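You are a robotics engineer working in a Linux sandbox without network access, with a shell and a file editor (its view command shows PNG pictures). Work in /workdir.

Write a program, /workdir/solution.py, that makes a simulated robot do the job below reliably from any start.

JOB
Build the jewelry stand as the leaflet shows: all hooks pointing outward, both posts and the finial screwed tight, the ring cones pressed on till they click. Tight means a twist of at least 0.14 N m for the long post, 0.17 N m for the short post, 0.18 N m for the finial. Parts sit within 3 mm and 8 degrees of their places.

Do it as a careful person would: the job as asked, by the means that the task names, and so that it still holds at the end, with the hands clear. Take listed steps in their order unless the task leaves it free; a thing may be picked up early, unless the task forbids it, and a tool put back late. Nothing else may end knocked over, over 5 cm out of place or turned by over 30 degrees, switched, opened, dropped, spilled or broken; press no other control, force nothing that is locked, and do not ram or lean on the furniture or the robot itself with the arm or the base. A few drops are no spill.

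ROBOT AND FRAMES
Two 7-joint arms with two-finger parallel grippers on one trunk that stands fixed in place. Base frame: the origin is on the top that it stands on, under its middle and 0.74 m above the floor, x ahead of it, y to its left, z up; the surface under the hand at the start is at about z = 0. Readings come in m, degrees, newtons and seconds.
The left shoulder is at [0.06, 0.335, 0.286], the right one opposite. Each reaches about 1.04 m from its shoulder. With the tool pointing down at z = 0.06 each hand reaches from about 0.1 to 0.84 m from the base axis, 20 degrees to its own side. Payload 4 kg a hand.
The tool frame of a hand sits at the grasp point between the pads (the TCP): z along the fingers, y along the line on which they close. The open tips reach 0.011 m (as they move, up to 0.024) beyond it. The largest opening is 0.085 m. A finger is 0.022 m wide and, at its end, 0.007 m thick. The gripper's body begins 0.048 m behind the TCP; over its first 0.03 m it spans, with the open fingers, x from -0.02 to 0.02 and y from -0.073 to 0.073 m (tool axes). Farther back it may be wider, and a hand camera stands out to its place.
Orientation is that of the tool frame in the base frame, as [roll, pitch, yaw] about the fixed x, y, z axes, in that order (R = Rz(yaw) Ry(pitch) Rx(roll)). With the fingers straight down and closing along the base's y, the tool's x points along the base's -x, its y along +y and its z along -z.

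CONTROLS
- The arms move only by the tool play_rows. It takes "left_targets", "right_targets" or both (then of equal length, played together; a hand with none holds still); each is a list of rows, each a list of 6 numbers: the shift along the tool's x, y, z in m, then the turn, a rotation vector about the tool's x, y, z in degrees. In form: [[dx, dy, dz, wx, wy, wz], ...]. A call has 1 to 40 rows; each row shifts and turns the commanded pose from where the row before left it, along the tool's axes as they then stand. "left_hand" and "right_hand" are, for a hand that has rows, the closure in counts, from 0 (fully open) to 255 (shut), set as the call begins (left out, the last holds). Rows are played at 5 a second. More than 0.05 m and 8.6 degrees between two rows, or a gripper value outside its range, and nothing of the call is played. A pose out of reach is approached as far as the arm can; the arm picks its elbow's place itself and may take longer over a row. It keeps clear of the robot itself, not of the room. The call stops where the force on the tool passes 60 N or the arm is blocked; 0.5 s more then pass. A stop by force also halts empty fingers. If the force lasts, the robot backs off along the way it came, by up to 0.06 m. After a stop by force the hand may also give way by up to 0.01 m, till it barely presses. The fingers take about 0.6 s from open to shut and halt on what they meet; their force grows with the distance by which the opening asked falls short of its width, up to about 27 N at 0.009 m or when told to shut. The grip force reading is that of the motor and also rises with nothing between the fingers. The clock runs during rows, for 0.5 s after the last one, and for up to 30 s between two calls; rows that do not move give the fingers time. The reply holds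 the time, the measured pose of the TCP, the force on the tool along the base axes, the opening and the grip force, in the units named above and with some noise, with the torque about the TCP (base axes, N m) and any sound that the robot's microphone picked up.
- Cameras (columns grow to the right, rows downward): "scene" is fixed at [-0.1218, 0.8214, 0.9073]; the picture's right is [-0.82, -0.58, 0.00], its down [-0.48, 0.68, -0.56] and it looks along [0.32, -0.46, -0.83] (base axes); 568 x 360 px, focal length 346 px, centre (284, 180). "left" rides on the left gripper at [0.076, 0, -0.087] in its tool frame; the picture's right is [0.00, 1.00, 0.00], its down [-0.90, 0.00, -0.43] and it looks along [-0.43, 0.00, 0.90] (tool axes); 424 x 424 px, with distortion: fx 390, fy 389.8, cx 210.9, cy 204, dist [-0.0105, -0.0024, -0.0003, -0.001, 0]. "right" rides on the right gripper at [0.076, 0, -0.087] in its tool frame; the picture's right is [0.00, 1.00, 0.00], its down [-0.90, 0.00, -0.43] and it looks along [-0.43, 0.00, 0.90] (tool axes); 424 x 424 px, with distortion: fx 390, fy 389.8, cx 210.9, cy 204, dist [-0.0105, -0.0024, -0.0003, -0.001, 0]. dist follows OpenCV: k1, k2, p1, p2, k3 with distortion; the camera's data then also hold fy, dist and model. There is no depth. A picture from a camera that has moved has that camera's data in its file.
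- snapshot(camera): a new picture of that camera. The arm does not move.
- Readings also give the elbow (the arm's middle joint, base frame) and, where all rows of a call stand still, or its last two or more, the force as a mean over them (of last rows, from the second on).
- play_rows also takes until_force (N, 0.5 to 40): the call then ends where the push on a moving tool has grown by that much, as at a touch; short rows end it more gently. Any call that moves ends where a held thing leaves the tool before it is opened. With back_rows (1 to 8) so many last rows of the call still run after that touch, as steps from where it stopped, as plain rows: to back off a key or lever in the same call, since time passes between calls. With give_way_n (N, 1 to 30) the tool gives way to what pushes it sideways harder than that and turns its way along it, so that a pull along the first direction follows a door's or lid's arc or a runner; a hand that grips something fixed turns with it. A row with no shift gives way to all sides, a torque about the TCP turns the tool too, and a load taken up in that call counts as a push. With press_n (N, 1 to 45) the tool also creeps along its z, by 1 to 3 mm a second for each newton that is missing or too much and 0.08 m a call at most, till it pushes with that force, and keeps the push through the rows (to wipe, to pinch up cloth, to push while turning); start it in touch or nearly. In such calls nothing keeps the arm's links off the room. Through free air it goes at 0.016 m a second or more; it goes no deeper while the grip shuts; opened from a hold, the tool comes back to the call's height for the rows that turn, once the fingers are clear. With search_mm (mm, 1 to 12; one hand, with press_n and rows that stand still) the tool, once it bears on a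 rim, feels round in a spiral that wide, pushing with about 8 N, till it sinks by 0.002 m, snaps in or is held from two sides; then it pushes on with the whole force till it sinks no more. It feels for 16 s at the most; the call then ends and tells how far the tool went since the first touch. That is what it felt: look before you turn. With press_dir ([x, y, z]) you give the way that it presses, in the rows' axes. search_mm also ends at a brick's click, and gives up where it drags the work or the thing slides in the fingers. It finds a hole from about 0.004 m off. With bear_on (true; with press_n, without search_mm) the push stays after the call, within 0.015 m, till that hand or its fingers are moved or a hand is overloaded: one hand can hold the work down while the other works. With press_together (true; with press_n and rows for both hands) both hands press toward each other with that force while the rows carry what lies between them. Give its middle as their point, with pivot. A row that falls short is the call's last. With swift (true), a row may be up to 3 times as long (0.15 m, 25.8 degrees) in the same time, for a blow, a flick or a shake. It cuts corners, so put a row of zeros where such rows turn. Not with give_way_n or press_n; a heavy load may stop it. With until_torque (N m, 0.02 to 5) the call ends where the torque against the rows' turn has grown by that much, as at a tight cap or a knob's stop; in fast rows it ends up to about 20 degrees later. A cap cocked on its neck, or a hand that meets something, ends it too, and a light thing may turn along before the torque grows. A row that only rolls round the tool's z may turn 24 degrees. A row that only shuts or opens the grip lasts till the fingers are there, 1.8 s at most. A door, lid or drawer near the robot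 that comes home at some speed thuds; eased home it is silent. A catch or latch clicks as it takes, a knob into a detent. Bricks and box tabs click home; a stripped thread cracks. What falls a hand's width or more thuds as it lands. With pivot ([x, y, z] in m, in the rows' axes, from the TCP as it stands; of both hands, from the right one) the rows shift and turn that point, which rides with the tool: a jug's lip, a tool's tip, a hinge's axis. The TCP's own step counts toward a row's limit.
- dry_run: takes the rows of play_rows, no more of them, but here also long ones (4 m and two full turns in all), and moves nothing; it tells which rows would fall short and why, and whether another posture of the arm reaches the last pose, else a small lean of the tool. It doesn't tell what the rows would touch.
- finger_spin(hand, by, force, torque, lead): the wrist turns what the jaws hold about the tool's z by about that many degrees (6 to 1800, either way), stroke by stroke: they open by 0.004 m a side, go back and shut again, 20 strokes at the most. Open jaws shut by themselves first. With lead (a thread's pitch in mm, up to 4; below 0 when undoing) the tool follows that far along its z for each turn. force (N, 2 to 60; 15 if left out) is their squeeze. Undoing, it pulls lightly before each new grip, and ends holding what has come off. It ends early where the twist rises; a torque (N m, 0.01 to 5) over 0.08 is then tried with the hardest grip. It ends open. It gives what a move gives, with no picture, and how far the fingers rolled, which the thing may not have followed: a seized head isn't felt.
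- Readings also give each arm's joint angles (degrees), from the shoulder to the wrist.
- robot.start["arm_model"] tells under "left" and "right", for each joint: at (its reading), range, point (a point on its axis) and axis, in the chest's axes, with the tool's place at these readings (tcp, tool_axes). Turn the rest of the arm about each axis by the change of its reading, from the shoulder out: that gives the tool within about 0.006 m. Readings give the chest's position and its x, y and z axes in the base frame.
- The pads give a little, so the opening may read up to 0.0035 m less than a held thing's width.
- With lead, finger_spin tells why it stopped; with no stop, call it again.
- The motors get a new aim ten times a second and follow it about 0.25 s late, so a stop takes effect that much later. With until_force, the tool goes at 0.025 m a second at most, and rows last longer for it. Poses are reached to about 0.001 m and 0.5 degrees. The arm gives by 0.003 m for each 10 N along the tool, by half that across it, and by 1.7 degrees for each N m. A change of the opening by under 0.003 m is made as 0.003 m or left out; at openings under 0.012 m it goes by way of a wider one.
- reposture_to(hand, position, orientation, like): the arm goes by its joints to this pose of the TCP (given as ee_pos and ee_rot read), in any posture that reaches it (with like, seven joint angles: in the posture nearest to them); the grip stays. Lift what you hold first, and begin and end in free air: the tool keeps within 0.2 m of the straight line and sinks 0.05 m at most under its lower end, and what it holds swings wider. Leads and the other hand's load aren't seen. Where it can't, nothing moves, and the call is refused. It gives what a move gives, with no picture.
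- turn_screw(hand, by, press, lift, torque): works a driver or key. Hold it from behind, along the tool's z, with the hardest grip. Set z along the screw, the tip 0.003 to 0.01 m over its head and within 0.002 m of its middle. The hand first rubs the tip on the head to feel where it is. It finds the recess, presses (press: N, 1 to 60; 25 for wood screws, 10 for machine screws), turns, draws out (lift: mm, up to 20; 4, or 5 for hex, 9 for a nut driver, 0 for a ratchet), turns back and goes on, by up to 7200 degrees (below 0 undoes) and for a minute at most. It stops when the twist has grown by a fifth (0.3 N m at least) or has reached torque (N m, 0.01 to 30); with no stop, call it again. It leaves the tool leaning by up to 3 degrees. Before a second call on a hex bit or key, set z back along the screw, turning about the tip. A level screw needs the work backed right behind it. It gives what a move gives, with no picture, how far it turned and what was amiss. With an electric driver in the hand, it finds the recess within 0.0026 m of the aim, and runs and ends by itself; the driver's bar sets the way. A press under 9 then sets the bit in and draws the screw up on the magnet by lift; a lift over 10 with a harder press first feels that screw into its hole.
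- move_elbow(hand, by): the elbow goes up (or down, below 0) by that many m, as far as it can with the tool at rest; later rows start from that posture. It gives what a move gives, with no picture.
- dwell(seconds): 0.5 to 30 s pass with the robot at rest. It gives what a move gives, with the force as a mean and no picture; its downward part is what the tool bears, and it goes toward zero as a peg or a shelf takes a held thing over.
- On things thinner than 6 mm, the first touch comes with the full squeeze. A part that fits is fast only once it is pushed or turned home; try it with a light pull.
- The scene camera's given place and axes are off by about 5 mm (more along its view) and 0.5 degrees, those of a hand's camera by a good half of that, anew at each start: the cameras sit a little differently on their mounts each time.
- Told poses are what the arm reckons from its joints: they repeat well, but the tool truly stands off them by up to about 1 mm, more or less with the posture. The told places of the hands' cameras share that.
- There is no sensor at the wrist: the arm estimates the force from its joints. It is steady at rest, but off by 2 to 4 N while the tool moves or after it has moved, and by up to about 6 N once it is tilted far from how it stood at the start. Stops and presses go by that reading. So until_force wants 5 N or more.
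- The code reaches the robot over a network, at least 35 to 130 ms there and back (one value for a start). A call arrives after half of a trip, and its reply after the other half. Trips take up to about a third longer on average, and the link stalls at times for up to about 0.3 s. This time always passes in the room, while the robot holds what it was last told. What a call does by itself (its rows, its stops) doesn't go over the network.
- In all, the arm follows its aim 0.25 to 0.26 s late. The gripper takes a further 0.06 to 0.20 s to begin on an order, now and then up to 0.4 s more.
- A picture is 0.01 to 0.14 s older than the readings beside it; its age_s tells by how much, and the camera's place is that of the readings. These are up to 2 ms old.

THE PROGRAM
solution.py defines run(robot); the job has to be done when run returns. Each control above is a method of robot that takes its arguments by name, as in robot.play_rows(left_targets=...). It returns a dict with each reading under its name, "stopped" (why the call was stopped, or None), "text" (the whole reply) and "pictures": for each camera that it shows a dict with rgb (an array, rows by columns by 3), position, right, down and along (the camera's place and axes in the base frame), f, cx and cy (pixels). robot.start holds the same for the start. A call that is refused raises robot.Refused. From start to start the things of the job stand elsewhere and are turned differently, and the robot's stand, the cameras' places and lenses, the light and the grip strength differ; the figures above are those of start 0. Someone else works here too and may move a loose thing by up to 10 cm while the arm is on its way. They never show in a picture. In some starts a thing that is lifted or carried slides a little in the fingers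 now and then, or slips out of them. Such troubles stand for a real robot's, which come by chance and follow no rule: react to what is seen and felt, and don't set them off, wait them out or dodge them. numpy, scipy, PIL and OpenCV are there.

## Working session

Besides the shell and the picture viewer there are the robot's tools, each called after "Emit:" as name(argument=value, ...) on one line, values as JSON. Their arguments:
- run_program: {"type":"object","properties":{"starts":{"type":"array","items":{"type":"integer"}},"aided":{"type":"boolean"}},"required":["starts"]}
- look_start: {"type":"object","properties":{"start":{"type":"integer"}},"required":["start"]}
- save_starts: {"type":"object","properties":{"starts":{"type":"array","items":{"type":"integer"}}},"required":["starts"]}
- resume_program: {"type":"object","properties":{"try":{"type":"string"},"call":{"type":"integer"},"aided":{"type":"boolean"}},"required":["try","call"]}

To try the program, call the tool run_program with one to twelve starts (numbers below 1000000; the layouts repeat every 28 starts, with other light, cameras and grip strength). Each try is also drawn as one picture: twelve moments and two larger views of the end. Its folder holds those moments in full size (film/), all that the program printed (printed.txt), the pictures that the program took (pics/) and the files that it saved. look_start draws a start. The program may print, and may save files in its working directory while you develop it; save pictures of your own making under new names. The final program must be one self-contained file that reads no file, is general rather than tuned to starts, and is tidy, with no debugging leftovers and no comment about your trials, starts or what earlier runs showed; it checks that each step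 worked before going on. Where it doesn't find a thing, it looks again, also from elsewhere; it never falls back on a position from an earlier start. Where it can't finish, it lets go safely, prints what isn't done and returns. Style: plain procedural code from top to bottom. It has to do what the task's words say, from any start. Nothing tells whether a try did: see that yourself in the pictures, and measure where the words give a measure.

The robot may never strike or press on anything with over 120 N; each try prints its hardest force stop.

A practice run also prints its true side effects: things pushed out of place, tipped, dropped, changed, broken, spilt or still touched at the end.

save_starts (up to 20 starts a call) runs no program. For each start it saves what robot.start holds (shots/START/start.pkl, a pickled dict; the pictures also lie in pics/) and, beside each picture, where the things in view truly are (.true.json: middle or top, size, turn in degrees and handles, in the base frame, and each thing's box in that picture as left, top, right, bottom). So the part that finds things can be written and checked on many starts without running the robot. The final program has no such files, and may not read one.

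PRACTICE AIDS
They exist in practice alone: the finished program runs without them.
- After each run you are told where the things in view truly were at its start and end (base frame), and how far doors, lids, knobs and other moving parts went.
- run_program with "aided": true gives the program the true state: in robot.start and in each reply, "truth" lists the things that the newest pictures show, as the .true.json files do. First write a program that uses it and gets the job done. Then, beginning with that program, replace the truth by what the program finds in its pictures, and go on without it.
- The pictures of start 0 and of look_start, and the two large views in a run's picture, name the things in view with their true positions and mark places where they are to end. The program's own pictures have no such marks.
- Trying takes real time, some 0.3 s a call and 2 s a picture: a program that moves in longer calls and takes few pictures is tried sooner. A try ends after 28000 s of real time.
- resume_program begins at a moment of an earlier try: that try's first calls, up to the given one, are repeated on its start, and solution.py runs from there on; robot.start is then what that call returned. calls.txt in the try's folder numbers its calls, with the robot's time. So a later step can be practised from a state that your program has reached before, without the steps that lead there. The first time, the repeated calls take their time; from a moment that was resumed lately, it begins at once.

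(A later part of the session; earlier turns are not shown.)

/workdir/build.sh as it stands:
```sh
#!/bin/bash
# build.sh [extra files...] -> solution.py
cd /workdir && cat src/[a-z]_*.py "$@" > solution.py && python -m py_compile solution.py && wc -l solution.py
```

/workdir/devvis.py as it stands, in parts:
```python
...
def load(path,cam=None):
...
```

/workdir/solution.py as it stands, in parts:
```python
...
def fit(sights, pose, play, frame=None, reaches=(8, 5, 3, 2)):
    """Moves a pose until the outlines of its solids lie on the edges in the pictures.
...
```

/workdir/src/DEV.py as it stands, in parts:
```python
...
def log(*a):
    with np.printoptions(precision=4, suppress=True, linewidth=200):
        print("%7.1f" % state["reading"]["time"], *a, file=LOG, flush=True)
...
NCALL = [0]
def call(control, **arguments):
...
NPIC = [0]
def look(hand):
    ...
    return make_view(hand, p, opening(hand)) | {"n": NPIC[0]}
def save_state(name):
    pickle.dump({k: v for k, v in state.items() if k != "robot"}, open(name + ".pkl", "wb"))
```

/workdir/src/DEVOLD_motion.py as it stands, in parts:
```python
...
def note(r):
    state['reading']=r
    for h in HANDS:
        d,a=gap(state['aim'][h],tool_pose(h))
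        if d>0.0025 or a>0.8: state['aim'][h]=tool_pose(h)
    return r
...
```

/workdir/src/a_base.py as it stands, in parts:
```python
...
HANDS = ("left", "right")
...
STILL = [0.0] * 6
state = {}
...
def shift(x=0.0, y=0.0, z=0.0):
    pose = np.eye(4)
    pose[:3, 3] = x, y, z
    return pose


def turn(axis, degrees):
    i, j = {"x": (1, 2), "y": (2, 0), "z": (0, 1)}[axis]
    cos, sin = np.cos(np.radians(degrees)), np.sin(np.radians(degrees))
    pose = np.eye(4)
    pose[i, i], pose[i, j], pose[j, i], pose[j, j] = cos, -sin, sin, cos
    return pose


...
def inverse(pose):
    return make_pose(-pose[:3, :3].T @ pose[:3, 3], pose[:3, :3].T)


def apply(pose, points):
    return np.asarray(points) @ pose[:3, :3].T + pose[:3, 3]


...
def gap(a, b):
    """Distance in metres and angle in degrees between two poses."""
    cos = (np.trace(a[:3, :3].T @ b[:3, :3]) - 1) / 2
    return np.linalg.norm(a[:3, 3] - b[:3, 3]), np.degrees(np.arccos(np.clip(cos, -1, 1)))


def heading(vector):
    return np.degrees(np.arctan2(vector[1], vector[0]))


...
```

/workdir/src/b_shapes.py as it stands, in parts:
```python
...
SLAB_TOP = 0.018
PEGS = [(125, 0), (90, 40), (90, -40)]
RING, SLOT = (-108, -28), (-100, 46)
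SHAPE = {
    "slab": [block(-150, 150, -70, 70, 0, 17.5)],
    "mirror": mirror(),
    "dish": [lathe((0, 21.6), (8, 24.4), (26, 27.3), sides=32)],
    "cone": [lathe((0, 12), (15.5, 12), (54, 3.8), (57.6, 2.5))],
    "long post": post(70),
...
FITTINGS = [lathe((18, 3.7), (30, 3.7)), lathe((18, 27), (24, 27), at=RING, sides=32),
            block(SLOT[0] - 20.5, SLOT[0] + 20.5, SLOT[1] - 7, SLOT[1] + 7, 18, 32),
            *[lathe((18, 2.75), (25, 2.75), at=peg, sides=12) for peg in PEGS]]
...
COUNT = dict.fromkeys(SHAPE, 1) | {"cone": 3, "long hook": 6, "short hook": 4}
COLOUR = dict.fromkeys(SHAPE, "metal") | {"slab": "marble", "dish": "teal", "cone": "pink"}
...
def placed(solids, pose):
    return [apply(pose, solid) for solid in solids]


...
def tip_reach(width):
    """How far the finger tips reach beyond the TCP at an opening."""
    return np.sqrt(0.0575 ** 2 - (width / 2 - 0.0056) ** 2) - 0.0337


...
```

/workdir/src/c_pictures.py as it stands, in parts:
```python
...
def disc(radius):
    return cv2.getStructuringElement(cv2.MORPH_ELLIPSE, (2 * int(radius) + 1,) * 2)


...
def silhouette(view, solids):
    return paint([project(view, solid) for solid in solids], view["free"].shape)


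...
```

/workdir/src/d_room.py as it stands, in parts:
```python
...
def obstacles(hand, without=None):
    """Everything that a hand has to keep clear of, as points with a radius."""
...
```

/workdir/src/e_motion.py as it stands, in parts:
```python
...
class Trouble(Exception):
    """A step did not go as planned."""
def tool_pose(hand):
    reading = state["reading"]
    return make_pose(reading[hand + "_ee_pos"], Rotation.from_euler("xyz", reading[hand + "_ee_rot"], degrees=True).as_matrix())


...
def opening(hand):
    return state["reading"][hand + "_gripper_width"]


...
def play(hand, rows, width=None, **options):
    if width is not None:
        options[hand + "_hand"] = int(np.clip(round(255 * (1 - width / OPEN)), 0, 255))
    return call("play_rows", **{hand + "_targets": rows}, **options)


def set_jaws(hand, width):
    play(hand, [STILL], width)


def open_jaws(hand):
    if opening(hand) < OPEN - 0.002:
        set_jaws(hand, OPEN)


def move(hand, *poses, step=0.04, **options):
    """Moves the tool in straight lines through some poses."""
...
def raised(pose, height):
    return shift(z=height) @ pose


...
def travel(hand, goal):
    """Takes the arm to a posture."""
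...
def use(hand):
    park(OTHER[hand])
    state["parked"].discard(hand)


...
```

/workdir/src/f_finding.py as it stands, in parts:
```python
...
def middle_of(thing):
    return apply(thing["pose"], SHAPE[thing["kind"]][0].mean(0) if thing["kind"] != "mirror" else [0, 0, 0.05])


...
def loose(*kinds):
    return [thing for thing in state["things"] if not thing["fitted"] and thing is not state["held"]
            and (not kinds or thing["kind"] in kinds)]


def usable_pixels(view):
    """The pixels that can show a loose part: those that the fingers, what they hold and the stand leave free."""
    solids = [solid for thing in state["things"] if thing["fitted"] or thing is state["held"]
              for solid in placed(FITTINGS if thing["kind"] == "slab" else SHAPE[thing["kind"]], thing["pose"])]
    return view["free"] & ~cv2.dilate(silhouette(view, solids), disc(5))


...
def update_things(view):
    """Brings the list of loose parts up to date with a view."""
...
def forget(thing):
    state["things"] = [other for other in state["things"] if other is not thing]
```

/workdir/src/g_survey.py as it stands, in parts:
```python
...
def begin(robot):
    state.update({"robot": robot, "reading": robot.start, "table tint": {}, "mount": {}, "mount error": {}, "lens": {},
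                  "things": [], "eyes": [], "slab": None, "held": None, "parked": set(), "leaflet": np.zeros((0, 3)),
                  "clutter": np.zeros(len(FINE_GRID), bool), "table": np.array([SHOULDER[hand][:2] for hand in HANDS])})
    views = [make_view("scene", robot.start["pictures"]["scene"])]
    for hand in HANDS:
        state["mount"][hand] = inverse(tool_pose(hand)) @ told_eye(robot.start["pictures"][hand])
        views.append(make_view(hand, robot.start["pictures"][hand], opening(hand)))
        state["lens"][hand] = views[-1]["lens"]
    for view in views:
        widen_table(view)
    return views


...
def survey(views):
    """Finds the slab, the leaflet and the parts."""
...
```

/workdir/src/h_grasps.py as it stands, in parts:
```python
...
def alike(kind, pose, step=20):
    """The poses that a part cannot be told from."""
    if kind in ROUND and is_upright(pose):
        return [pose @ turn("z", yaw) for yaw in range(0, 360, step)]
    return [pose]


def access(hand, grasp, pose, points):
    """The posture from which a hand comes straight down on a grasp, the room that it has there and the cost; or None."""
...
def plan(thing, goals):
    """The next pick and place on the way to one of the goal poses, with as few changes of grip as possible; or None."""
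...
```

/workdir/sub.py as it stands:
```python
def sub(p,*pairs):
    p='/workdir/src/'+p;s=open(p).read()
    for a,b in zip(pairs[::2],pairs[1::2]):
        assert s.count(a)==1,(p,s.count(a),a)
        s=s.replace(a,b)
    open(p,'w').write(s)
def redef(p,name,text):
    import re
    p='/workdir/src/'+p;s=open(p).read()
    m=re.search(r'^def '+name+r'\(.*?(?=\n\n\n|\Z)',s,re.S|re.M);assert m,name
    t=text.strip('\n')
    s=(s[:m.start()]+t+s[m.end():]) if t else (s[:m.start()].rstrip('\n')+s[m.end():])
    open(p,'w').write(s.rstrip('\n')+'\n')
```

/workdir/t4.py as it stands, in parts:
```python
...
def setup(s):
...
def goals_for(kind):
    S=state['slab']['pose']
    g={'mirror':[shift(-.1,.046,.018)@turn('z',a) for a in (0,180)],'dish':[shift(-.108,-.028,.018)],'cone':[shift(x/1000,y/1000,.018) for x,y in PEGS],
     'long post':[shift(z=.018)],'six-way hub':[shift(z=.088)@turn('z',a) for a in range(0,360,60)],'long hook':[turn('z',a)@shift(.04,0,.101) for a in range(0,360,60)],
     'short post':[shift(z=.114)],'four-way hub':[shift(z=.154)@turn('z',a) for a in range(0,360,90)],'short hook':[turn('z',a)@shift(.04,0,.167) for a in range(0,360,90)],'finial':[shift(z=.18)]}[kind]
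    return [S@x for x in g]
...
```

View /workdir/start0/pics/000_scene.png

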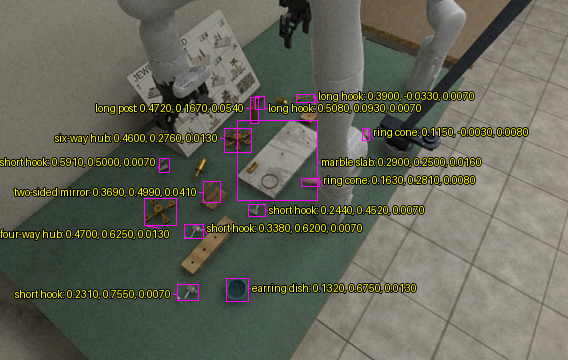

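```bash
cd /workdir && ls runs runs/008_start0 tmp shots | head -150; cat src/T_survey.py mont.py truth.py
```

```text
runs:
002_start1
004_start0
005_start0
006_start0
006_start4
007_start11
007_start22
007_start6
008_start0
008_start1
008_start11
008_start13
008_start15
008_start18
008_start2
008_start22
008_start25
008_start4
008_start5
008_start8

runs/008_start0:
calls.txt
end.pkl
film
film.png
log.txt
pics
printed.txt
solution.py
start.pkl
survey.pkl
v001.pkl
v002.pkl
v003.pkl
v004.pkl
v005.pkl
v006.pkl
v007.pkl
v008.pkl
v009.pkl
v010.pkl
v011.pkl
v012.pkl
v013.pkl
v014.pkl
v015.pkl
v016.pkl

shots:
0
1
10
11
12
13
14
15
16
17
18
19
2
20
21
22
23
24
25
26
27
3
4
5
6
7
8
9

tmp:
a.png
b.png
c0.pkl
cal.pkl
cal2.pkl
m0.png
m1.png
m11.png
m13.png
m15.png
m18.png
m2.png
m22.png
m25.png
m4.png
m5.png
m8.png
o1
o2
s0.png
s1.png
s11.png
s13.png
s15.png
s18.png
s2.png
s22.png
s25.png
s4.png
s5.png
s8.png
sc.png
sc0.png
sc1.png
w0.pkl
w1.pkl
w11.pkl
w13.pkl
w15.pkl
w18.pkl
w2.pkl
w4.pkl
w5.pkl
x.pkl

_cal = calibrate
def calibrate(hand, views):
    m = _cal(hand, views)
    e = state["mount error"][hand]
    log("calib", hand, m, e[:3, 3] * 1000, Rotation.from_matrix(e[:3, :3]).as_rotvec(degrees=True))
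def run(robot):
    t0 = time.time()
    pickle.dump(robot.start, open("start.pkl", "wb"))
    views = begin(robot)
    try:
        views += sweep_table()
    except Exception:
        log(traceback.format_exc())
    save_state("end")
    pickle.dump([v.get("n") for v in views], open("survey.pkl", "wb"))
    print(len(views), state["reading"]["time"], time.time() - t0)
import sys,cv2,numpy as np,os
def mont(files,out,cols=4,scale=1.0,crop=None,gamma=1.0):
    ims=[]
    for f in files:
        im=cv2.imread(f) if isinstance(f,str) else f
        if crop: im=im[crop[1]:crop[3],crop[0]:crop[2]]
        im=cv2.resize(im,None,fx=scale,fy=scale,interpolation=cv2.INTER_CUBIC if scale>=1 else cv2.INTER_AREA)
        if gamma!=1: im=(255*(im/255.)**gamma).astype(np.uint8)
        im=im.copy()
        if isinstance(f,str): cv2.putText(im,os.path.basename(f)[:-4],(3,14),0,0.5,(0,255,255),1)
        ims.append(im)
    h=max(i.shape[0] for i in ims);w=max(i.shape[1] for i in ims)
    ims=[np.pad(i,((0,h-i.shape[0]),(0,w-i.shape[1]),(0,0))) for i in ims]
    while len(ims)%cols: ims.append(np.zeros_like(ims[0]))
    cv2.imwrite(out,np.vstack([np.hstack(ims[i:i+cols]) for i in range(0,len(ims),cols)]))
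import json,pickle,numpy as np
def truth(s):
    T={}
    for c in ['scene','left','right']:
        for t in json.load(open(f'/workdir/shots/{s}/pics/000_{c}.true.json'))['things']:
            T[(t['name'],tuple(t['centre']))]=t
    return list(T.values())
```

```bash
cd /workdir && cat > t9.py <<'EOF'
exec(open('t4.py').read().split("if __name__")[0])
for s in sys.argv[1:]:
    setup(s);print('start',s,state['slab']['pose'][:3,3],heading(state['slab']['pose'][:3,0]))
    for kind in ['mirror','dish','cone','long post','six-way hub','long hook','short post','four-way hub','short hook','finial']:
        G=goals_for(kind);todo=sorted(loose(kind),key=lambda t:-t['trust'])[:COUNT[kind]]
        holds=[(h,g) for h in HANDS for g in GRASPS[kind]]
        if 'hook' in kind or kind in('cone','finial','short post'):
          for t in todo:
            pts={h:obstacles(h,t) for h in HANDS}
            P=[(h[0],i) for h in HANDS for i,g in enumerate(GRASPS[kind]) if any(access(h,g,p,pts[h]) for p in alike(kind,t['pose']))]
            print('  pick',kind,middle_of(t).round(3),'z-axis',t['pose'][:3,2].round(1),'y up %.0f'%t['pose'][2,1],' '.join(f'{a}{b}' for a,b in P))
          # places with all others fitted
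          for t,g in zip(todo,G): t['pose']=g;t['fitted']=True
          for t in todo:
            pts={h:obstacles(h,t) for h in HANDS}
            P=[(h[0],i) for h in HANDS for i,g in enumerate(GRASPS[kind]) if g['fits'] and any(access(h,g,p,pts[h]) for p in alike(kind,t['pose']))]
            print('  place',kind,round(heading(t['pose'][:3,0])),' '.join(f'{a}{b}' for a,b in P))
        for t,g in zip(todo,G): t['pose']=g;t['fitted']=True
EOF
python t9.py 0 2
```

```text
start 0 [ 0.2892  0.2505 -0.0001] -89.99397051953412
  pick cone [0.24  0.035 0.009] z-axis [-0.7 -0.7 -0.2] y up 0 l4 l10 l11 l12 l13 l14 l15 r10 r12 r13 r14
  pick cone [ 0.116 -0.005  0.009] z-axis [ 0.3 -0.9 -0.2] y up -0 
  pick cone [0.166 0.28  0.009] z-axis [ 0.9  0.4 -0.2] y up -0 r10
  place cone -90 l0 l1 r0 r1
  place cone -90 l0 l1 r0 r1
  place cone -90 l0 l1 r0 r1
  pick long hook [0.089 0.232 0.007] z-axis [0.3 0.9 0. ] y up 1 r10 r16 r17
  pick long hook [0.104 0.166 0.007] z-axis [-0.7 -0.7  0. ] y up 1 l14 r8 r14 r15
  pick long hook [ 0.403 -0.01   0.007] z-axis [-0.8  0.6 -0. ] y up 1 l4 l6 l10 l12 l13 l14 l15 l16 l17 r0 r4 r5 r6 r7 r8 r9 r10 r11 r13 r17
  pick long hook [ 0.248 -0.169  0.007] z-axis [-0.2  1.  -0. ] y up 1 l0 l2 l4 l6 l8 l9 l10 l12 l13 l16 l17 r0 r1 r2 r4 r5 r6 r7 r8 r9 r17
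  pick long hook [0.527 0.076 0.007] z-axis [ 0.7  0.7 -0. ] y up 1 l6 l7 l10 l11 l12 l13 r7 r11 r12 r13 r14 r15
  pick long hook [ 0.384 -0.165  0.007] z-axis [ 0. -1. -0.] y up 1 l6 l7 l8 l9 l10 l11 l12 l13 l14 l15 l16 l17 r0 r1 r2 r5 r6 r7 r8 r9 r10 r11 r12 r13 r14
  place long hook -90 l2 l36 l37 l38 l39 l40 l41 r2 r3 r36 r37 r38 r39
  place long hook -30 l2 l3 l20 l21 l37 l39 r36 r37 r38 r39 r40 r41
  place long hook 30 l21 l36 l37 l38 l39 r20 r21 r36 r37 r40 r41
  place long hook 90 l21 l36 l37 l38 l39 l40 l41 r36 r37 r40 r41
  place long hook 150 l2 l3 l20 l21 l36 l40 r36 r37 r40 r41
  place long hook -150 l2 l36 l37 l40 l41 r2 r3 r36 r37 r38 r39 r40 r41
  pick short post [0.483 0.431 0.012] z-axis [-0.4  0.9  0. ] y up -0 l4 l6 l8 l9 l10 l11 l12 l13 l14 l15
  place short post -90 l0 l1 r0 r1
  pick short hook [0.24  0.466 0.007] z-axis [-1.  -0.2 -0. ] y up 1 l10 l17 r15
  pick short hook [0.235 0.738 0.007] z-axis [ 1.   0.1 -0. ] y up 1 l0 l1 l2 l4 l5 l6 l7 l8 l9 l10 l11 l12 l13 l14
  pick short hook [0.576 0.503 0.007] z-axis [-0.4 -0.9 -0. ] y up 1 l6 l7 l10 l11 l13 l16 l17
  pick short hook [0.344 0.603 0.007] z-axis [ 1.   0.2 -0. ] y up 1 l1 l5 l6 l7 l8 l9 l12 l13 l14 l15 l16 l17
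  place short hook -90 l0 l2 l4 l36 l37 l38 l39 l40 l41 r36 r37 r38 r39
  place short hook 0 l0 l1 l2 l3 l4 l5 l18 l19 l20 l21 l22 l23 l37 l39 l40 l41 r18 r19 r20 r21 r22 r23 r36 r37 r40 r41
  place short hook 90 l19 l21 l23 l36 l37 l38 l39 l40 l41 r36 r37 r40 r41
  place short hook -180 l0 l1 l2 l3 l4 l18 l19 l20 l21 l23 l36 l37 l40 r0 r1 r2 r3 r4 r5 r36 r37 r40 r41
  pick finial [0.448 0.043 0.013] z-axis [-1.  -0.1 -0. ] y up 0 l4 l6 l9 l10 l11 l12 l13 l14 l15 r4 r6 r8 r9 r10 r11 r12 r13 r14 r15
  place finial -90 l0 l1 r0 r1
start 2 [ 0.2854 -0.1463 -0.0002] -89.99489218420851
  pick cone [ 0.147 -0.347  0.009] z-axis [ 0.3 -0.9 -0.2] y up 0 
  pick cone [ 0.407 -0.268  0.009] z-axis [-0.1  1.  -0.2] y up -0 l12 l13 r12 r13 r14 r15
  pick cone [ 0.252 -0.553  0.009] z-axis [ 1.   0.1 -0.2] y up -0 r6 r8 r11 r12 r13
  place cone -90 l0 l1
  place cone -90 l0 l1 r0 r1
  place cone -90 l0 l1
  pick long hook [ 0.108 -0.2    0.007] z-axis [-0.2 -1.   0. ] y up 1 l10 l11 l15 l16 l17 r10
  pick long hook [ 0.102 -0.142  0.007] z-axis [ 0.5 -0.9 -0. ] y up 1 l5 l6 l7 l11 l12 l13 l14 l15 r14
  pick long hook [ 0.181 -0.365  0.007] z-axis [-0.4  0.9 -0. ] y up 1 l16 l17 r17
  pick long hook [ 0.457 -0.16   0.007] z-axis [ 0.8  0.5 -0. ] y up 1 l4 l6 l7 l8 l9 l10 l11 l13 l15 r7 r9 r12 r13 r14 r15 r16 r17
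  pick long hook [ 0.527 -0.456  0.007] z-axis [-0.8  0.6  0. ] y up 1 l0 l1 l2 r0 r1 r2 r4 r5 r6 r7 r8 r9 r10 r12 r13 r14 r15 r16 r17
  pick long hook [ 0.158 -0.552  0.007] z-axis [-1.  -0.3  0. ] y up 1 r0 r1 r2 r4 r5 r9 r10 r14
  place long hook -90 l2 l3 l36 l37 l38 l39 l40 l41 r2 r36 r37 r38 r39 r40 r41
  place long hook -30 l2 l3 l36 l37 l38 l39 l40 l41 r2 r36 r37 r38 r39 r40 r41
  place long hook 30 l36 l37 l38 l39 l40 l41 r2 r3 r20 r21 r37 r39 r40 r41
  place long hook 90 l2 l3 l20 l21 l36 l37 l38 l39 l40 l41 r20 r21 r36 r37 r38 r39 r40 r41
  place long hook 150 l20 l21 l36 l37 l38 l39 l40 l41 r21 r36 r37 r38 r39 r40 r41
  place long hook -150 l36 l37 l40 l41 r2 r3 r20 r21 r36 r40
  pick short post [0.453 0.041 0.012] z-axis [ 0.4  0.9 -0. ] y up 0 l4 l6 l8 l9 l10 l11 l12 l13 l14 l15 r10 r11 r12 r13 r14 r15
  place short post -90 l0 l1 r0 r1
  pick short hook [0.066 0.135 0.007] z-axis [ 0.9 -0.5 -0. ] y up 1 l0 l1 l2 l4 l5 l9 r0 r1 r4 r5 r6 r7 r8 r9 r10 r11 r12
  pick short hook [0.365 0.21  0.007] z-axis [ 0.6  0.8 -0. ] y up 1 l1 l4 l5 l6 l7 l8 l9 l10 l11 l13 l17 r7 r11 r12 r13 r14 r15 r16 r17
  pick short hook [0.153 0.291 0.007] z-axis [ 1.  -0.2 -0. ] y up 1 l5 r0 r2 r4 r5 r9
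  pick short hook [0.229 0.125 0.019] z-axis [0.2 0.5 0.8] y up -0 r41
  place short hook -90 l36 l37 l40 l41 r0 r2 r4 r36 r37 r38 r39 r40 r41
  place short hook 0 l0 l1 l2 l3 l4 l5 l36 l37 l38 l39 l40 l41 r0 r1 r2 r3 r4 r5 r18 r19 r20 r21 r22 r23 r36 r37 r38 r39 r40 r41
  place short hook 90 l0 l1 l2 l3 l4 l5 l18 l19 l20 l21 l36 l37 l38 l39 l40 l41 r0 r1 r2 r3 r18 r19 r20 r21 r22 r23 r36 r37 r38 r39 r40 r41
  place short hook -180 l18 l19 l20 l21 l22 l23 l36 l37 l40 l41 r19 r20 r21 r23 r36 r37 r38 r39 r40 r41
  pick finial [ 0.266 -0.361  0.013] z-axis [-1.  -0.1  0. ] y up -0 r14
  place finial -90 l0 l1 r0 r1
```

```bash
cd /workdir && cat > src/i_handling.py <<'EOF'


# ---------------------------------------------------------------- taking and putting down

def middle_of_pads(view):
    return view["tool"] @ shift(z=tip_reach(view["width"]) - 0.007)


def take(thing, pick):
    """Looks at a part from close by, grips it and lifts it."""
    hand, grasp, kind = pick["hand"], pick["grasp"], thing["kind"]
    use(hand)
    travel(hand, pick["joints"])
    open_jaws(hand)
    view = look(hand)
    update_things(view)
    if thing["kind"] != kind or not any(other is thing for other in loose()):
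        raise Trouble(f"the {kind} is not where it was")
    pose, match, shown = fit([(view, COLOUR[kind], SHAPE[kind], usable_pixels(view))], thing["pose"], (4, 4, 0.3, 0.2, 0.2, 6))
    note("take", kind, match, shown, gap(pose, pick["pose"]), pose[:3, 3])
    if match * shown < 0.35:
        forget(thing)
        raise Trouble(f"the {kind} does not look as expected")
    thing["pose"] = pose = min(alike(kind, pose, 1), key=lambda option: gap(option, pick["pose"])[1])
    distance, angle = gap(pose, pick["pose"])
    if distance > 0.012 or angle > 12 or not access(hand, grasp, pose, obstacles(hand, thing)):
        raise Trouble(f"the {kind} lies otherwise than expected")
    tool = pose @ grasp["tool"]
    move(hand, raised(tool, 0.03), width=grasp["width"] + GAPE, step=0.008)
    if move(hand, tool, step=0.004, until_force=12)["stopped"]:
        move(hand, raised(tool, HOVER))
        raise Trouble(f"something is in the way of the {kind}")
    set_jaws(hand, 0)
    note("gripped", opening(hand), grasp["width"], apply(inverse(tool), tool_pose(hand)[:3, 3]), gap(tool, tool_pose(hand)))
    if not -0.005 < opening(hand) - grasp["width"] < 0.002:
        set_jaws(hand, grasp["width"] + GAPE)
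        move(hand, raised(tool, HOVER))
        raise Trouble(f"the {kind} was not gripped well")
    offset = apply(inverse(tool_pose(hand)), tool[:3, 3]) * [1, 0, 1]
    thing.update(hand=hand, grip=shift(*offset) @ inverse(grasp["tool"]), width=opening(hand))
    state["held"] = thing
    move(hand, raised(tool, 0.012), raised(tool, HOVER), step=0.012)
    check_grip()


def check_grip():
    """Takes a picture and measures how the held part sits between the fingers."""
    held = state["held"]
    view = look(held["hand"])
    sights = [(view, COLOUR[held["kind"]], SHAPE[held["kind"]], view["free"])]
    pose, match, shown = fit(sights, view["tool"] @ held["grip"], (1, 0.3, 1, 0.5, 3, 0.5), middle_of_pads(view))
    change = inverse(view["tool"]) @ pose @ inverse(held["grip"])
    note("grip", match, shown, (inverse(view["tool"]) @ pose)[:3, 3] - held["grip"][:3, 3], Rotation.from_matrix(change[:3, :3]).as_rotvec(degrees=True))
    held["grip"], held["pose"] = inverse(view["tool"]) @ pose, pose
    return view


def let_go(pose):
    """Opens the jaws a little and lifts the hand clear of the part."""
    held, state["held"] = state["held"], None
    held.update(pose=pose, trust=0.3)
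    set_jaws(held["hand"], held["width"] + GAPE)
    tool = tool_pose(held["hand"])
    move(held["hand"], raised(tool, 0.02), raised(tool, HOVER), step=0.01)


def put_down(place):
    held = state["held"]
    hand = held["hand"]
    travel(hand, place["joints"])
    check_grip()
    tool = place["pose"] @ inverse(held["grip"])
    move(hand, raised(tool, 0.02), step=0.015)
    if not move(hand, raised(tool, 0.003), step=0.004, until_force=8)["stopped"]:
        move(hand, raised(tool, -0.0005), step=0.001, until_force=6)
    let_go(place["pose"])
EOF
cat > src/j_building.py <<'EOF'


# ---------------------------------------------------------------- building the stand

STEPS = ["mirror", "dish", "cone", "long post", "six-way hub", "long hook", "short post", "four-way hub", "short hook", "finial"]
SEATS = {
    "mirror": [shift(SLOT[0] / 1000, SLOT[1] / 1000, SLAB_TOP) @ turn("z", yaw) for yaw in (0, 180)],
    "dish": [shift(RING[0] / 1000, RING[1] / 1000, SLAB_TOP)],
    "cone": [shift(x / 1000, y / 1000, SLAB_TOP) for x, y in PEGS],
    "long post": [shift(z=SLAB_TOP)],
    "six-way hub": [shift(z=0.088) @ turn("z", yaw) for yaw in range(0, 360, 60)],
    "long hook": [turn("z", yaw) @ shift(0.04, 0, 0.101) for yaw in range(0, 360, 60)],
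    "short post": [shift(z=0.114)],
    "four-way hub": [shift(z=0.154) @ turn("z", yaw) for yaw in range(0, 360, 90)],
    "short hook": [turn("z", yaw) @ shift(0.04, 0, 0.167) for yaw in range(0, 360, 90)],
    "finial": [shift(z=0.18)],
}
ENTRY = {"mirror": 0.014, "dish": 0.006, "cone": 0.007, "long post": 0.012, "short post": 0.012, "finial": 0.012,
         "six-way hub": 0.038, "four-way hub": 0.038, "long hook": 0.0115, "short hook": 0.0115}


def fitted(*kinds):
    return [thing for thing in state["things"] if thing["fitted"] and (not kinds or thing["kind"] in kinds)]


def open_seats(kind):
    seats = [state["slab"]["pose"] @ seat for seat in SEATS[kind]]
    return [seat for seat in seats if all(gap(seat, thing["pose"])[0] > 0.015 for thing in fitted(kind))]


def locate_stand(view, seat):
    """Fits the stand to a view; gives the seat's pose as this view shows it."""
    held, slab = state["held"], state["slab"]["pose"]
    free = view["free"] & ~cv2.dilate(silhouette(view, placed(SHAPE[held["kind"]], held["pose"])), disc(5))
    brass = FITTINGS + [solid for thing in fitted() if COLOUR[thing["kind"]] == "metal" and thing["kind"] != "short hook"
                        for solid in placed(SHAPE[thing["kind"]], inverse(slab) @ thing["pose"])]
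    others = [solid for thing in fitted("dish", "cone", "short hook") for solid in placed(SHAPE[thing["kind"]], thing["pose"])]
    free = free & ~cv2.dilate(silhouette(view, others), disc(4))
    sights = [(view, "brass", brass, free), (view, "marble", SHAPE["slab"], free & ~cv2.dilate(silhouette(view, placed(brass, slab)), disc(5)))]
    pose, match, shown = fit(sights, slab, (3, 3, 0.7, 0.2, 0.2, 1), shift(*seat[:3, 3]), (12, 8, 5, 3, 2))
    found = pose @ inverse(slab) @ seat
    note("stand", match, shown, found[:3, 3] - seat[:3, 3], gap(found, seat)[1])
    return found


def fit_part(place):
    held = state["held"]
    hand, kind = held["hand"], held["kind"]
    travel(hand, place["joints"])
    seat = locate_stand(check_grip(), place["pose"])
    tool = seat @ inverse(held["grip"])
    move(hand, raised(tool, ENTRY[kind] + 0.012), step=0.012)
    move(hand, raised(tool, ENTRY[kind] + 0.003), step=0.003)
    note("above", (tool_pose(hand) @ held["grip"])[:3, 3] - seat[:3, 3])
    checkpoint("above", seat=seat)
    look(hand)
    move(hand, raised(tool, -0.001), step=0.002, until_force=7)
    note("down", (tool_pose(hand) @ held["grip"])[:3, 3] - seat[:3, 3])
    down = (tool[:3, :3].T @ [0, 0, -1]).tolist()
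    if (tool_pose(hand) @ held["grip"])[2, 3] - seat[2, 3] > 0.002:
        play(hand, [STILL] * 10, press_n=30 if kind == "cone" else 8, press_dir=down, search_mm=4)
        note("searched", (tool_pose(hand) @ held["grip"])[:3, 3] - seat[:3, 3])
    look(hand)
    if kind in ("long post", "short post", "finial"):
        checkpoint("spin", seat=seat)
        for _ in range(3):
            reply = call("finger_spin", hand=hand, by=1800, torque=0.25, lead=1.25)
            if "stop" in reply["text"] or "twist" in reply["text"]:
                break
    held["fitted"] = True
    let_go(place["pose"])
    open_jaws(hand)
    look(hand)


def advance(kind):
    """Makes one transfer toward fitting a part of this kind."""
    for thing in sorted(loose(kind), key=lambda other: -other["trust"] - 9 * (other is state.get("last"))):
        way = plan(thing, open_seats(kind))
        if way:
            break
    else:
        raise Trouble(f"no way to fit a {kind}")
    note("PLAN", kind, way["pick"]["hand"], [i for i, g in enumerate(GRASPS[kind]) if g is way["pick"]["grasp"]], way["final"], way["cost"], middle_of(thing), way["place"]["pose"][:3, 3])
    state["last"] = thing
    take(thing, way["pick"])
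    if way["final"]:
        fit_part(way["place"])
    else:
        put_down(way["place"])
EOF
python - <<'EOF'
from sub import *
sub('g_survey.py','"parked": set(),','"parked": set(), "least room": 0.001,')
s=open('/workdir/src/DEV.py').read()
s=s.replace('''def save_state(name):
    pickle.dump({k: v for k, v in state.items() if k != "robot"}, open(name + ".pkl", "wb"))
''','''def note(*a):
    log(*[round(float(x), 4) if isinstance(x, (float, np.floating)) else np.array(x) if isinstance(x, tuple) else x for x in a])
def checkpoint(name, **extra):
    log("CHECKPOINT", name, NCALL[0])
    pickle.dump(({k: v for k, v in state.items() if k != "robot"}, extra, NCALL[0], NPIC[0]), open("c%04d.pkl" % NCALL[0], "wb"))
def restore(robot, path):
    s, extra, NCALL[0], NPIC[0] = pickle.load(open(path, "rb"))
    state.update(s, robot=robot)
    return extra
''')
open('/workdir/src/DEV.py','w').write(s)
EOF
cat > src/T_a.py <<'EOF'
def run(robot):
    t0 = time.time()
    try:
        survey(begin(robot))
        for t in state["things"]: note(t["kind"], middle_of(t), t.get("trust", 0))
        for kind in STEPS[:5]:
            for _ in range(COUNT[kind] * 3):
                if len(fitted(kind)) == COUNT[kind]: break
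                checkpoint(kind)
                try: advance(kind)
                except Trouble as e:
                    log("TROUBLE", e)
                    if state["held"]: raise
                    if "no way" in str(e): break
    except Exception:
        log(traceback.format_exc())
    checkpoint("end")
    print(state["reading"]["time"], time.time() - t0)
EOF
./build.sh src/DEV.py src/T_a.py
```

```text
1294 solution.py
```

Emit:
run_program(starts=[0])

```text
start 0: the program ran to its end; ended at 154 s after 84 calls; force stops 0; side effects: jt cone0 is still touched; picture: runs/009_start0/film.png
truly, at the start (base frame, m): marble slab middle [0.29, 0.25, 0.016], turned -90.0 degrees; earring dish middle [0.132, 0.675, 0.013], turned -169.0 degrees; two-sided mirror middle [0.369, 0.499, 0.041], turned -87.0 degrees; six-way hub middle [0.46, 0.276, 0.013], turned -48.0 degrees; long hook middle [0.39, -0.033, 0.007], turned -126.0 degrees; long hook middle [0.508, 0.093, 0.007], turned 133.0 degrees; long hook middle [0.411, -0.163, 0.007], turned 1.0 degrees; four-way hub middle [0.47, 0.625, 0.013], turned 163.0 degrees; short hook middle [0.338, 0.62, 0.007], turned 101.0 degrees; short hook middle [0.231, 0.755, 0.007], turned 95.0 degrees; short hook middle [0.244, 0.452, 0.007], turned -80.0 degrees; short hook middle [0.591, 0.5, 0.007], turned -21.0 degrees; ring cone middle [0.243, 0.037, 0.008], turned -134.0 degrees; ring cone middle [0.163, 0.281, 0.008], turned 9.0 degrees; ring cone middle [0.115, -0.003, 0.008], turned -116.0 degrees; long post middle [0.472, 0.167, 0.054], turned -111.0 degrees
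truly, at the end (base frame, m): marble slab middle [0.29, 0.25, 0.016], turned -90.0 degrees; earring dish middle [0.262, 0.358, 0.031], turned 142.0 degrees; two-sided mirror middle [0.336, 0.35, 0.059], turned -90.0 degrees; six-way hub middle [0.46, 0.276, 0.013], turned -48.0 degrees; long hook middle [0.39, -0.033, 0.007], turned -126.0 degrees; long hook middle [0.508, 0.093, 0.007], turned 133.0 degrees; long hook middle [0.411, -0.163, 0.007], turned 1.0 degrees; long hook middle [0.222, -0.179, 0.007], turned -167.0 degrees; four-way hub middle [0.47, 0.625, 0.013], turned 163.0 degrees; short hook middle [0.338, 0.62, 0.007], turned 101.0 degrees; short hook middle [0.231, 0.755, 0.007], turned 95.0 degrees; short hook middle [0.244, 0.452, 0.007], turned -80.0 degrees; short hook middle [0.591, 0.5, 0.007], turned -21.0 degrees; ring cone middle [0.244, 0.037, 0.147], turned -136.0 degrees; ring cone middle [0.163, 0.281, 0.008], turned 9.0 degrees; ring cone middle [0.115, -0.003, 0.008], turned -116.0 degrees
154.2 147.67740440368652
```

```bash
cd /workdir && cut -c1-420 runs/009_start0/log.txt | tail -n +28
```

```text
   58.4   #28 reposture_to right {} [0.5906, -0.33, 0.4926] F [-0.1, 0.2, -1.0] T [-0.06, -0.16, -0.25] w 0.0853 6.0 
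   58.4   #29 picture 13 right
   61.8   #30 reposture_to right {} [0.6607, -0.137, 0.2776] F [-0.1, 0.5, -0.9] T [-0.11, 0.07, -0.07] w 0.0853 0.0 
   61.8   #31 picture 14 right
   63.2   #32 play_rows right {'right_hand': 106} [0.6607, -0.137, 0.2775] F [-0.2, 0.4, -1.0] T [-0.1, 0.06, -0.07] w 0.05  ["right joints allow a turn about the tool's z of: [240.0, -140.0]"]
   63.2   #33 picture 15 right
   64.6   #34 play_rows right {'right_hand': 210} [0.6607, -0.137, 0.2774] F [-0.2, 0.4, -1.0] T [-0.11, 0.06, -0.07] w 0.0151  ["right joints allow a turn about the tool's z of: [240.0, -140.0]"]
   64.6   #35 picture 16 right
   66.1   #36 play_rows right {'right_hand': 0} [0.6607, -0.137, 0.2774] F [-0.2, 0.5, -1.0] T [-0.12, 0.08, -0.07] w 0.085  ["right joints allow a turn about the tool's z of: [240.0, -140.0]"]
   66.1 slab [0.2898 0.2508 0.0086] 0
   66.1 short hook [0.3435 0.6042 0.007 ] 1.1534
   66.1 mirror [0.3689 0.4984 0.05  ] 0.7859
   66.1 six-way hub [0.4598 0.2752 0.013 ] 1.0552
   66.1 four-way hub [0.4722 0.6266 0.013 ] 1.2999
   66.1 short post [0.4849 0.4333 0.0122] 1.3551
   66.1 short hook [0.5751 0.5034 0.007 ] 0.9095
   66.1 long hook [ 0.403 -0.012  0.007] 1.2963
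   66.1 finial [0.4477 0.0425 0.0133] 1.1259
   66.1 long post [0.4715 0.1674 0.035 ] 1.1254
   66.1 long hook [0.5268 0.0762 0.007 ] 1.1053
   66.1 short hook [0.2346 0.7381 0.007 ] 0.9696
   66.1 short hook [0.2396 0.4661 0.007 ] 1.1649
   66.1 cone [0.2408 0.0348 0.0087] 1.184
   66.1 cone [ 0.1156 -0.0047  0.0087] 1.2383
   66.1 cone [0.1647 0.2825 0.0087] 1.2312
   66.1 long hook [0.1046 0.1668 0.007 ] 1.1547
   66.1 long hook [0.0892 0.2329 0.007 ] 1.1607
   66.1 dish [0.1321 0.6742 0.0113] 0.8713
   66.1 long hook [ 0.3847 -0.1649  0.007 ] 1.0011
   66.1 long hook [ 0.2459 -0.1712  0.007 ] 1.0477
   66.1 CHECKPOINT mirror 36
   66.1 PLAN mirror left [0] True 160.5824 [0.3689 0.4984 0.05  ] [0.3359 0.3507 0.0179]
   77.8   #37 reposture_to right {} [0.2623, -0.3662, 0.3828] F [0.5, -0.7, -1.4] T [0.19, 0.04, -0.04] w 0.085 2.0 
   81.2   #38 reposture_to left {} [0.3688, 0.4984, 0.1376] F [1.1, 0.5, 0.4] T [0.23, 0.14, -0.25] w 0.0853 3.0 
   81.2   #39 picture 17 left
   81.2 take mirror 0.9619 1.0 [0.001  0.2388] [ 0.3687  0.4994 -0.    ]
   83.6   #40 play_rows left {'left_hand': 195} [0.3689, 0.4994, 0.1072] F [0.4, -0.5, 0.5] T [0.31, 0.13, -0.17] w 0.0194  ["left joints allow a turn about the tool's z of: [130.0, -360.0]"]
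   85.8   #41 play_rows left {'until_force': 12} [0.368, 0.4995, 0.0782] F [1.6, 0.2, -0.5] T [0.12, 0.34, -0.01] w 0.0194  ["left joints allow a turn about the tool's z of: [130.0, -360.0]"]
   87.0   #42 play_rows left {'left_hand': 255} [0.3681, 0.4995, 0.0782] F [1.8, 0.3, -0.6] T [0.12, 0.32, -0.01] w 0.0079  ["left joints allow a turn about the tool's z of: [130.0, -360.0]"]
   87.0 gripped 0.0079 0.008 [-0.0001  0.0004 -0.0005] [0.0006 0.2692]
   88.7   #43 play_rows left {} [0.3682, 0.4989, 0.1381] F [0.5, 0.1, -1.3] T [0.02, 0.12, -0.05] w 0.0079  ["left joints allow a turn about the tool's z of: [130.0, -360.0]"]
   88.7   #44 picture 18 left
   88.7 grip 0.9689 0.5079 [ 0.0029 -0.0001 -0.0012] [ 0.0429  2.463  -0.0547]
   90.8   #45 reposture_to left {} [0.3358, 0.35, 0.1561] F [1.5, 0.3, -0.4] T [0.11, 0.4, -0.01] w 0.0079 1.0 
   90.8   #46 picture 19 left
   90.8 grip 0.9353 0.5215 [-0.0006 -0.0004  0.0012] [ 0.347   1.4026 -0.0909]
   90.8 stand 0.9264 0.4548 [0.     0.0002 0.    ] 0.2006
   92.2   #47 play_rows left {} [0.3362, 0.3479, 0.1213] F [0.1, 0.4, -0.8] T [0.32, 0.1, -0.11] w 0.0079  ["left joints allow a turn about the tool's z of: [180.0, -360.0]"]
   93.5   #48 play_rows left {} [0.3362, 0.3484, 0.1129] F [0.7, -0.2, -1.2] T [0.09, 0.18, -0.01] w 0.0079  ["left joints allow a turn about the tool's z of: [180.0, -360.0]"]
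   93.5 above [0.0004 0.0004 0.0168]
   93.5 CHECKPOINT above 48
   93.5   #49 picture 20 left
   95.3   #50 play_rows left {'until_force': 7} [0.3361, 0.348, 0.1092] F [0.2, -0.3, -0.9] T [0.2, 0.06, 0.03] w 0.0079  ["left joints allow a turn about the tool's z of: [180.0, -360.0]", "stopped in row 5 (left hand): the force on the tool changed by as much as was asked; the commanded pose now lies on the row's line, as far along as the tool got"]
   95.3 down [-0.0003  0.      0.0131]
   99.9   #51 play_rows left {'press_n': 8, 'press_dir': [0.06827445626681569, -0.007817541230717002, 0.9976359479642741], 'search_mm': 4} [0.3356, 0.3468, 0.0968] F [0.3, 0.7, 1.0] T [0.05, 0.13, -0.08] w 0.0079  ["left joints allow a turn about the tool's z of: [180.0, -360.0]", 'the left tool went since the first touch: [-0.0007, -0.0011, -0.0121]', 'stopped in row 10 (left hand): it sank and bears again, or is he
   99.9 searched [ 0.0006 -0.0025  0.0006]
   99.9   #52 picture 21 left
  101.1   #53 play_rows left {'left_hand': 196} [0.3356, 0.3468, 0.0967] F [0.5, 0.8, 0.5] T [0.05, 0.11, -0.09] w 0.0202  ["left joints allow a turn about the tool's z of: [180.0, -360.0]"]
  103.3   #54 play_rows left {} [0.3353, 0.346, 0.1572] F [0.5, -0.6, -1.1] T [0.26, 0.22, -0.08] w 0.0202  ["left joints allow a turn about the tool's z of: [180.0, -360.0]"]
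  104.7   #55 play_rows left {'left_hand': 0} [0.3353, 0.346, 0.1569] F [0.6, -0.7, -1.1] T [0.26, 0.22, -0.08] w 0.0853  ["left joints allow a turn about the tool's z of: [180.0, -360.0]"]
  104.7   #56 picture 22 left
  104.7 CHECKPOINT dish 56
  104.7 PLAN dish left [2] True 216.9017 [0.1321 0.6742 0.0113] [0.2619 0.3588 0.0181]
  109.9   #57 reposture_to left {} [0.1337, 0.6771, 0.0907] F [1.3, 0.1, -1.8] T [0.08, 0.27, -0.06] w 0.0853 1.0 
  109.9   #58 picture 23 left
  109.9 take dish 0.9754 1.0 [  0.0009 121.0664] [ 0.1323  0.675  -0.0003]
  111.9   #59 play_rows left {'left_hand': 56} [0.1343, 0.6779, 0.0601] F [0.9, 1.2, -1.3] T [0.03, 0.33, -0.02] w 0.0659  ["left joints allow a turn about the tool's z of: [230.0, -260.0]"]
  114.1   #60 play_rows left {'until_force': 12} [0.134, 0.6772, 0.03] F [0.7, 1.5, 0.0] T [-0.06, 0.19, -0.01] w 0.0659  ["left joints allow a turn about the tool's z of: [220.0, -250.0]"]
  115.8   #61 play_rows left {'left_hand': 255} [0.1342, 0.6772, 0.0305] F [1.5, 0.4, -0.2] T [0.09, 0.26, -0.12] w 0.0529  ["left joints allow a turn about the tool's z of: [220.0, -250.0]"]
  115.8 gripped 0.0529 0.0546 [-0.0006  0.0005 -0.0001] [0.0008 0.4836]
  117.4   #62 play_rows left {} [0.1336, 0.6784, 0.0904] F [1.2, 0.2, -1.7] T [0.13, 0.52, -0.17] w 0.0529  ["left joints allow a turn about the tool's z of: [230.0, -260.0]"]
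  117.4   #63 picture 24 left
  117.4 grip 0.8426 0.7138 [-0.001   0.0003 -0.0005] [-0.3015 -0.5448  0.0872]
  121.4   #64 reposture_to left {} [0.2655, 0.3591, 0.1085] F [1.0, 1.0, -1.3] T [0.23, 0.3, 0.15] w 0.0529 1.0 
  121.4   #65 picture 25 left
  121.4 grip 0.4772 0.7112 [-0.     -0.      0.0002] [-0.0566 -0.9975  0.0181]
  121.4 stand 0.671 0.2872 [-0.0004 -0.0008 -0.0009] 0.1798
  123.1   #66 play_rows left {} [0.264, 0.3587, 0.0656] F [1.7, 1.2, -1.2] T [0.05, 0.27, -0.01] w 0.0529  ["left joints allow a turn about the tool's z of: [280.0, -270.0]"]
  124.5   #67 play_rows left {} [0.264, 0.3586, 0.0564] F [0.6, 0.4, -0.3] T [0.19, 0.22, -0.14] w 0.0529  ["left joints allow a turn about the tool's z of: [280.0, -270.0]"]
  124.5 above [-0.0006  0.      0.0088]
  124.5 CHECKPOINT above 67
  124.5   #68 picture 26 left
  126.5   #69 play_rows left {'until_force': 7} [0.2648, 0.3585, 0.0486] F [0.5, -0.1, 4.7] T [0.06, 0.28, -0.14] w 0.0529  ["left joints allow a turn about the tool's z of: [280.0, -270.0]"]
  126.5 down [0.0002 0.     0.001 ]
  126.5   #70 picture 27 left
  128.3   #71 play_rows left {'left_hand': 61} [0.2646, 0.3586, 0.0485] F [1.0, -0.1, -1.2] T [0.17, 0.29, -0.13] w 0.0648  ["left joints allow a turn about the tool's z of: [280.0, -270.0]"]
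  130.3   #72 play_rows left {} [0.2651, 0.3591, 0.1069] F [1.0, 1.1, -1.1] T [-0.02, 0.36, 0.06] w 0.0648  ["left joints allow a turn about the tool's z of: [280.0, -280.0]"]
  131.3   #73 play_rows left {'left_hand': 0} [0.2653, 0.3591, 0.1072] F [1.4, 1.2, -1.4] T [-0.09, 0.38, 0.06] w 0.085  ["left joints allow a turn about the tool's z of: [280.0, -280.0]"]
  131.3   #74 picture 28 left
  131.3 CHECKPOINT cone 74
  131.3 PLAN cone left [4] False 1047.6375 [0.2408 0.0348 0.0087] [ 0.1  -0.12  0.  ]
  136.8   #75 reposture_to left {} [0.2655, 0.3597, 0.1874] F [0.3, 1.0, -1.2] T [-0.05, 0.12, -0.07] w 0.085 1.0 
  144.8   #76 reposture_to left {} [0.2429, 0.0379, 0.0799] F [-2.1, -4.3, -1.1] T [0.52, -0.04, -0.11] w 0.085 2.0 
  144.8   #77 picture 29 left
  144.8 take cone 1.0 0.7421 [0.0012 0.3557] [0.263  0.0561 0.0148]
  147.6   #78 play_rows left {'left_hand': 147} [0.2449, 0.0365, 0.0504] F [-2.8, -5.6, 0.5] T [0.28, 0.22, -0.05] w 0.0364  ["left joints allow a turn about the tool's z of: [180.0, -70.0]"]
  149.8   #79 play_rows left {'until_force': 12} [0.2441, 0.0367, 0.0201] F [-2.6, -5.5, -0.6] T [0.61, -0.09, -0.14] w 0.0364  ["left joints allow a turn about the tool's z of: [190.0, -70.0]"]
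  151.0   #80 play_rows left {'left_hand': 255} [0.2441, 0.0368, 0.0206] F [-3.4, -4.9, 1.3] T [0.59, -0.12, -0.14] w 0.0241  ["left joints allow a turn about the tool's z of: [190.0, -70.0]"]
  151.0 gripped 0.0241 0.024 [ 0.0005  0.     -0.0001] [0.0005 0.5618]
  152.7   #81 play_rows left {} [0.2442, 0.0379, 0.0796] F [-2.8, -4.8, -0.9] T [0.34, -0.1, -0.19] w 0.0241  ["left joints allow a turn about the tool's z of: [180.0, -70.0]"]
  152.7   #82 picture 30 left
  152.7 grip 0.971 0.5412 [-0.001   0.0001  0.0009] [-0.3625  1.5316  0.2916]
  154.2   #83 reposture_to left {} [0.245, 0.0376, 0.1591] F [-2.7, -4.4, -1.6] T [0.33, -0.11, -0.31] w 0.0241 2.0 
  154.2   REFUSED reposture_to reposture_to was refused: it found no way there; nothing moved
  154.2 TROUBLE reposture_to was refused: it found no way there; nothing moved
  154.2 Traceback (most recent call last):
  File "solution.py", line 525, in call
    state["reading"] = getattr(state["robot"], control)(**arguments)
                       ~~~~~~~~~~~~~~~~~~~~~~~~~~~~~~~~^^^^^^^^^^^^^
           ~~~~~~~~~~~~^^
Refused: it found no way there; nothing moved

The above exception was the direct cause of the following exception:

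Traceback (most recent call last):
  File "solution.py", line 1286, in run
    try: advance(kind)
         ~~~~~~~^^^^^^
  File "solution.py", line 1233, in advance
    put_down(way["place"])
    ~~~~~~~~^^^^^^^^^^^^^^
  File "solution.py", line 1137, in put_down
    travel(hand, place["joints"])
    ~~~~~~^^^^^^^^^^^^^^^^^^^^^^^
  File "solution.py", line 607, in travel
    call("reposture_to", hand=hand, position=tool[:3, 3].tolist(), like=(joints * JOINT_SIGN[hand]).tolist(),
    ~~~~^^^^^^^^^^^^^^^^^^^^^^^^^^^^^^^^^^^^^^^^^^^^^^^^^^^^^^^^^^^^^^^^^^^^^^^^^^^^^^^^^^^^^^^^^^^^^^^^^^^^^
  File "solution.py", line 1247, in call
    r = _call(control, **arguments)
  File "solution.py", line 527, in call
    raise Trouble(f"{control} was refused: {refusal}") from refusal
<run_path>.Trouble: reposture_to was refused: it found no way there; nothing moved

  154.2 CHECKPOINT end 84
```

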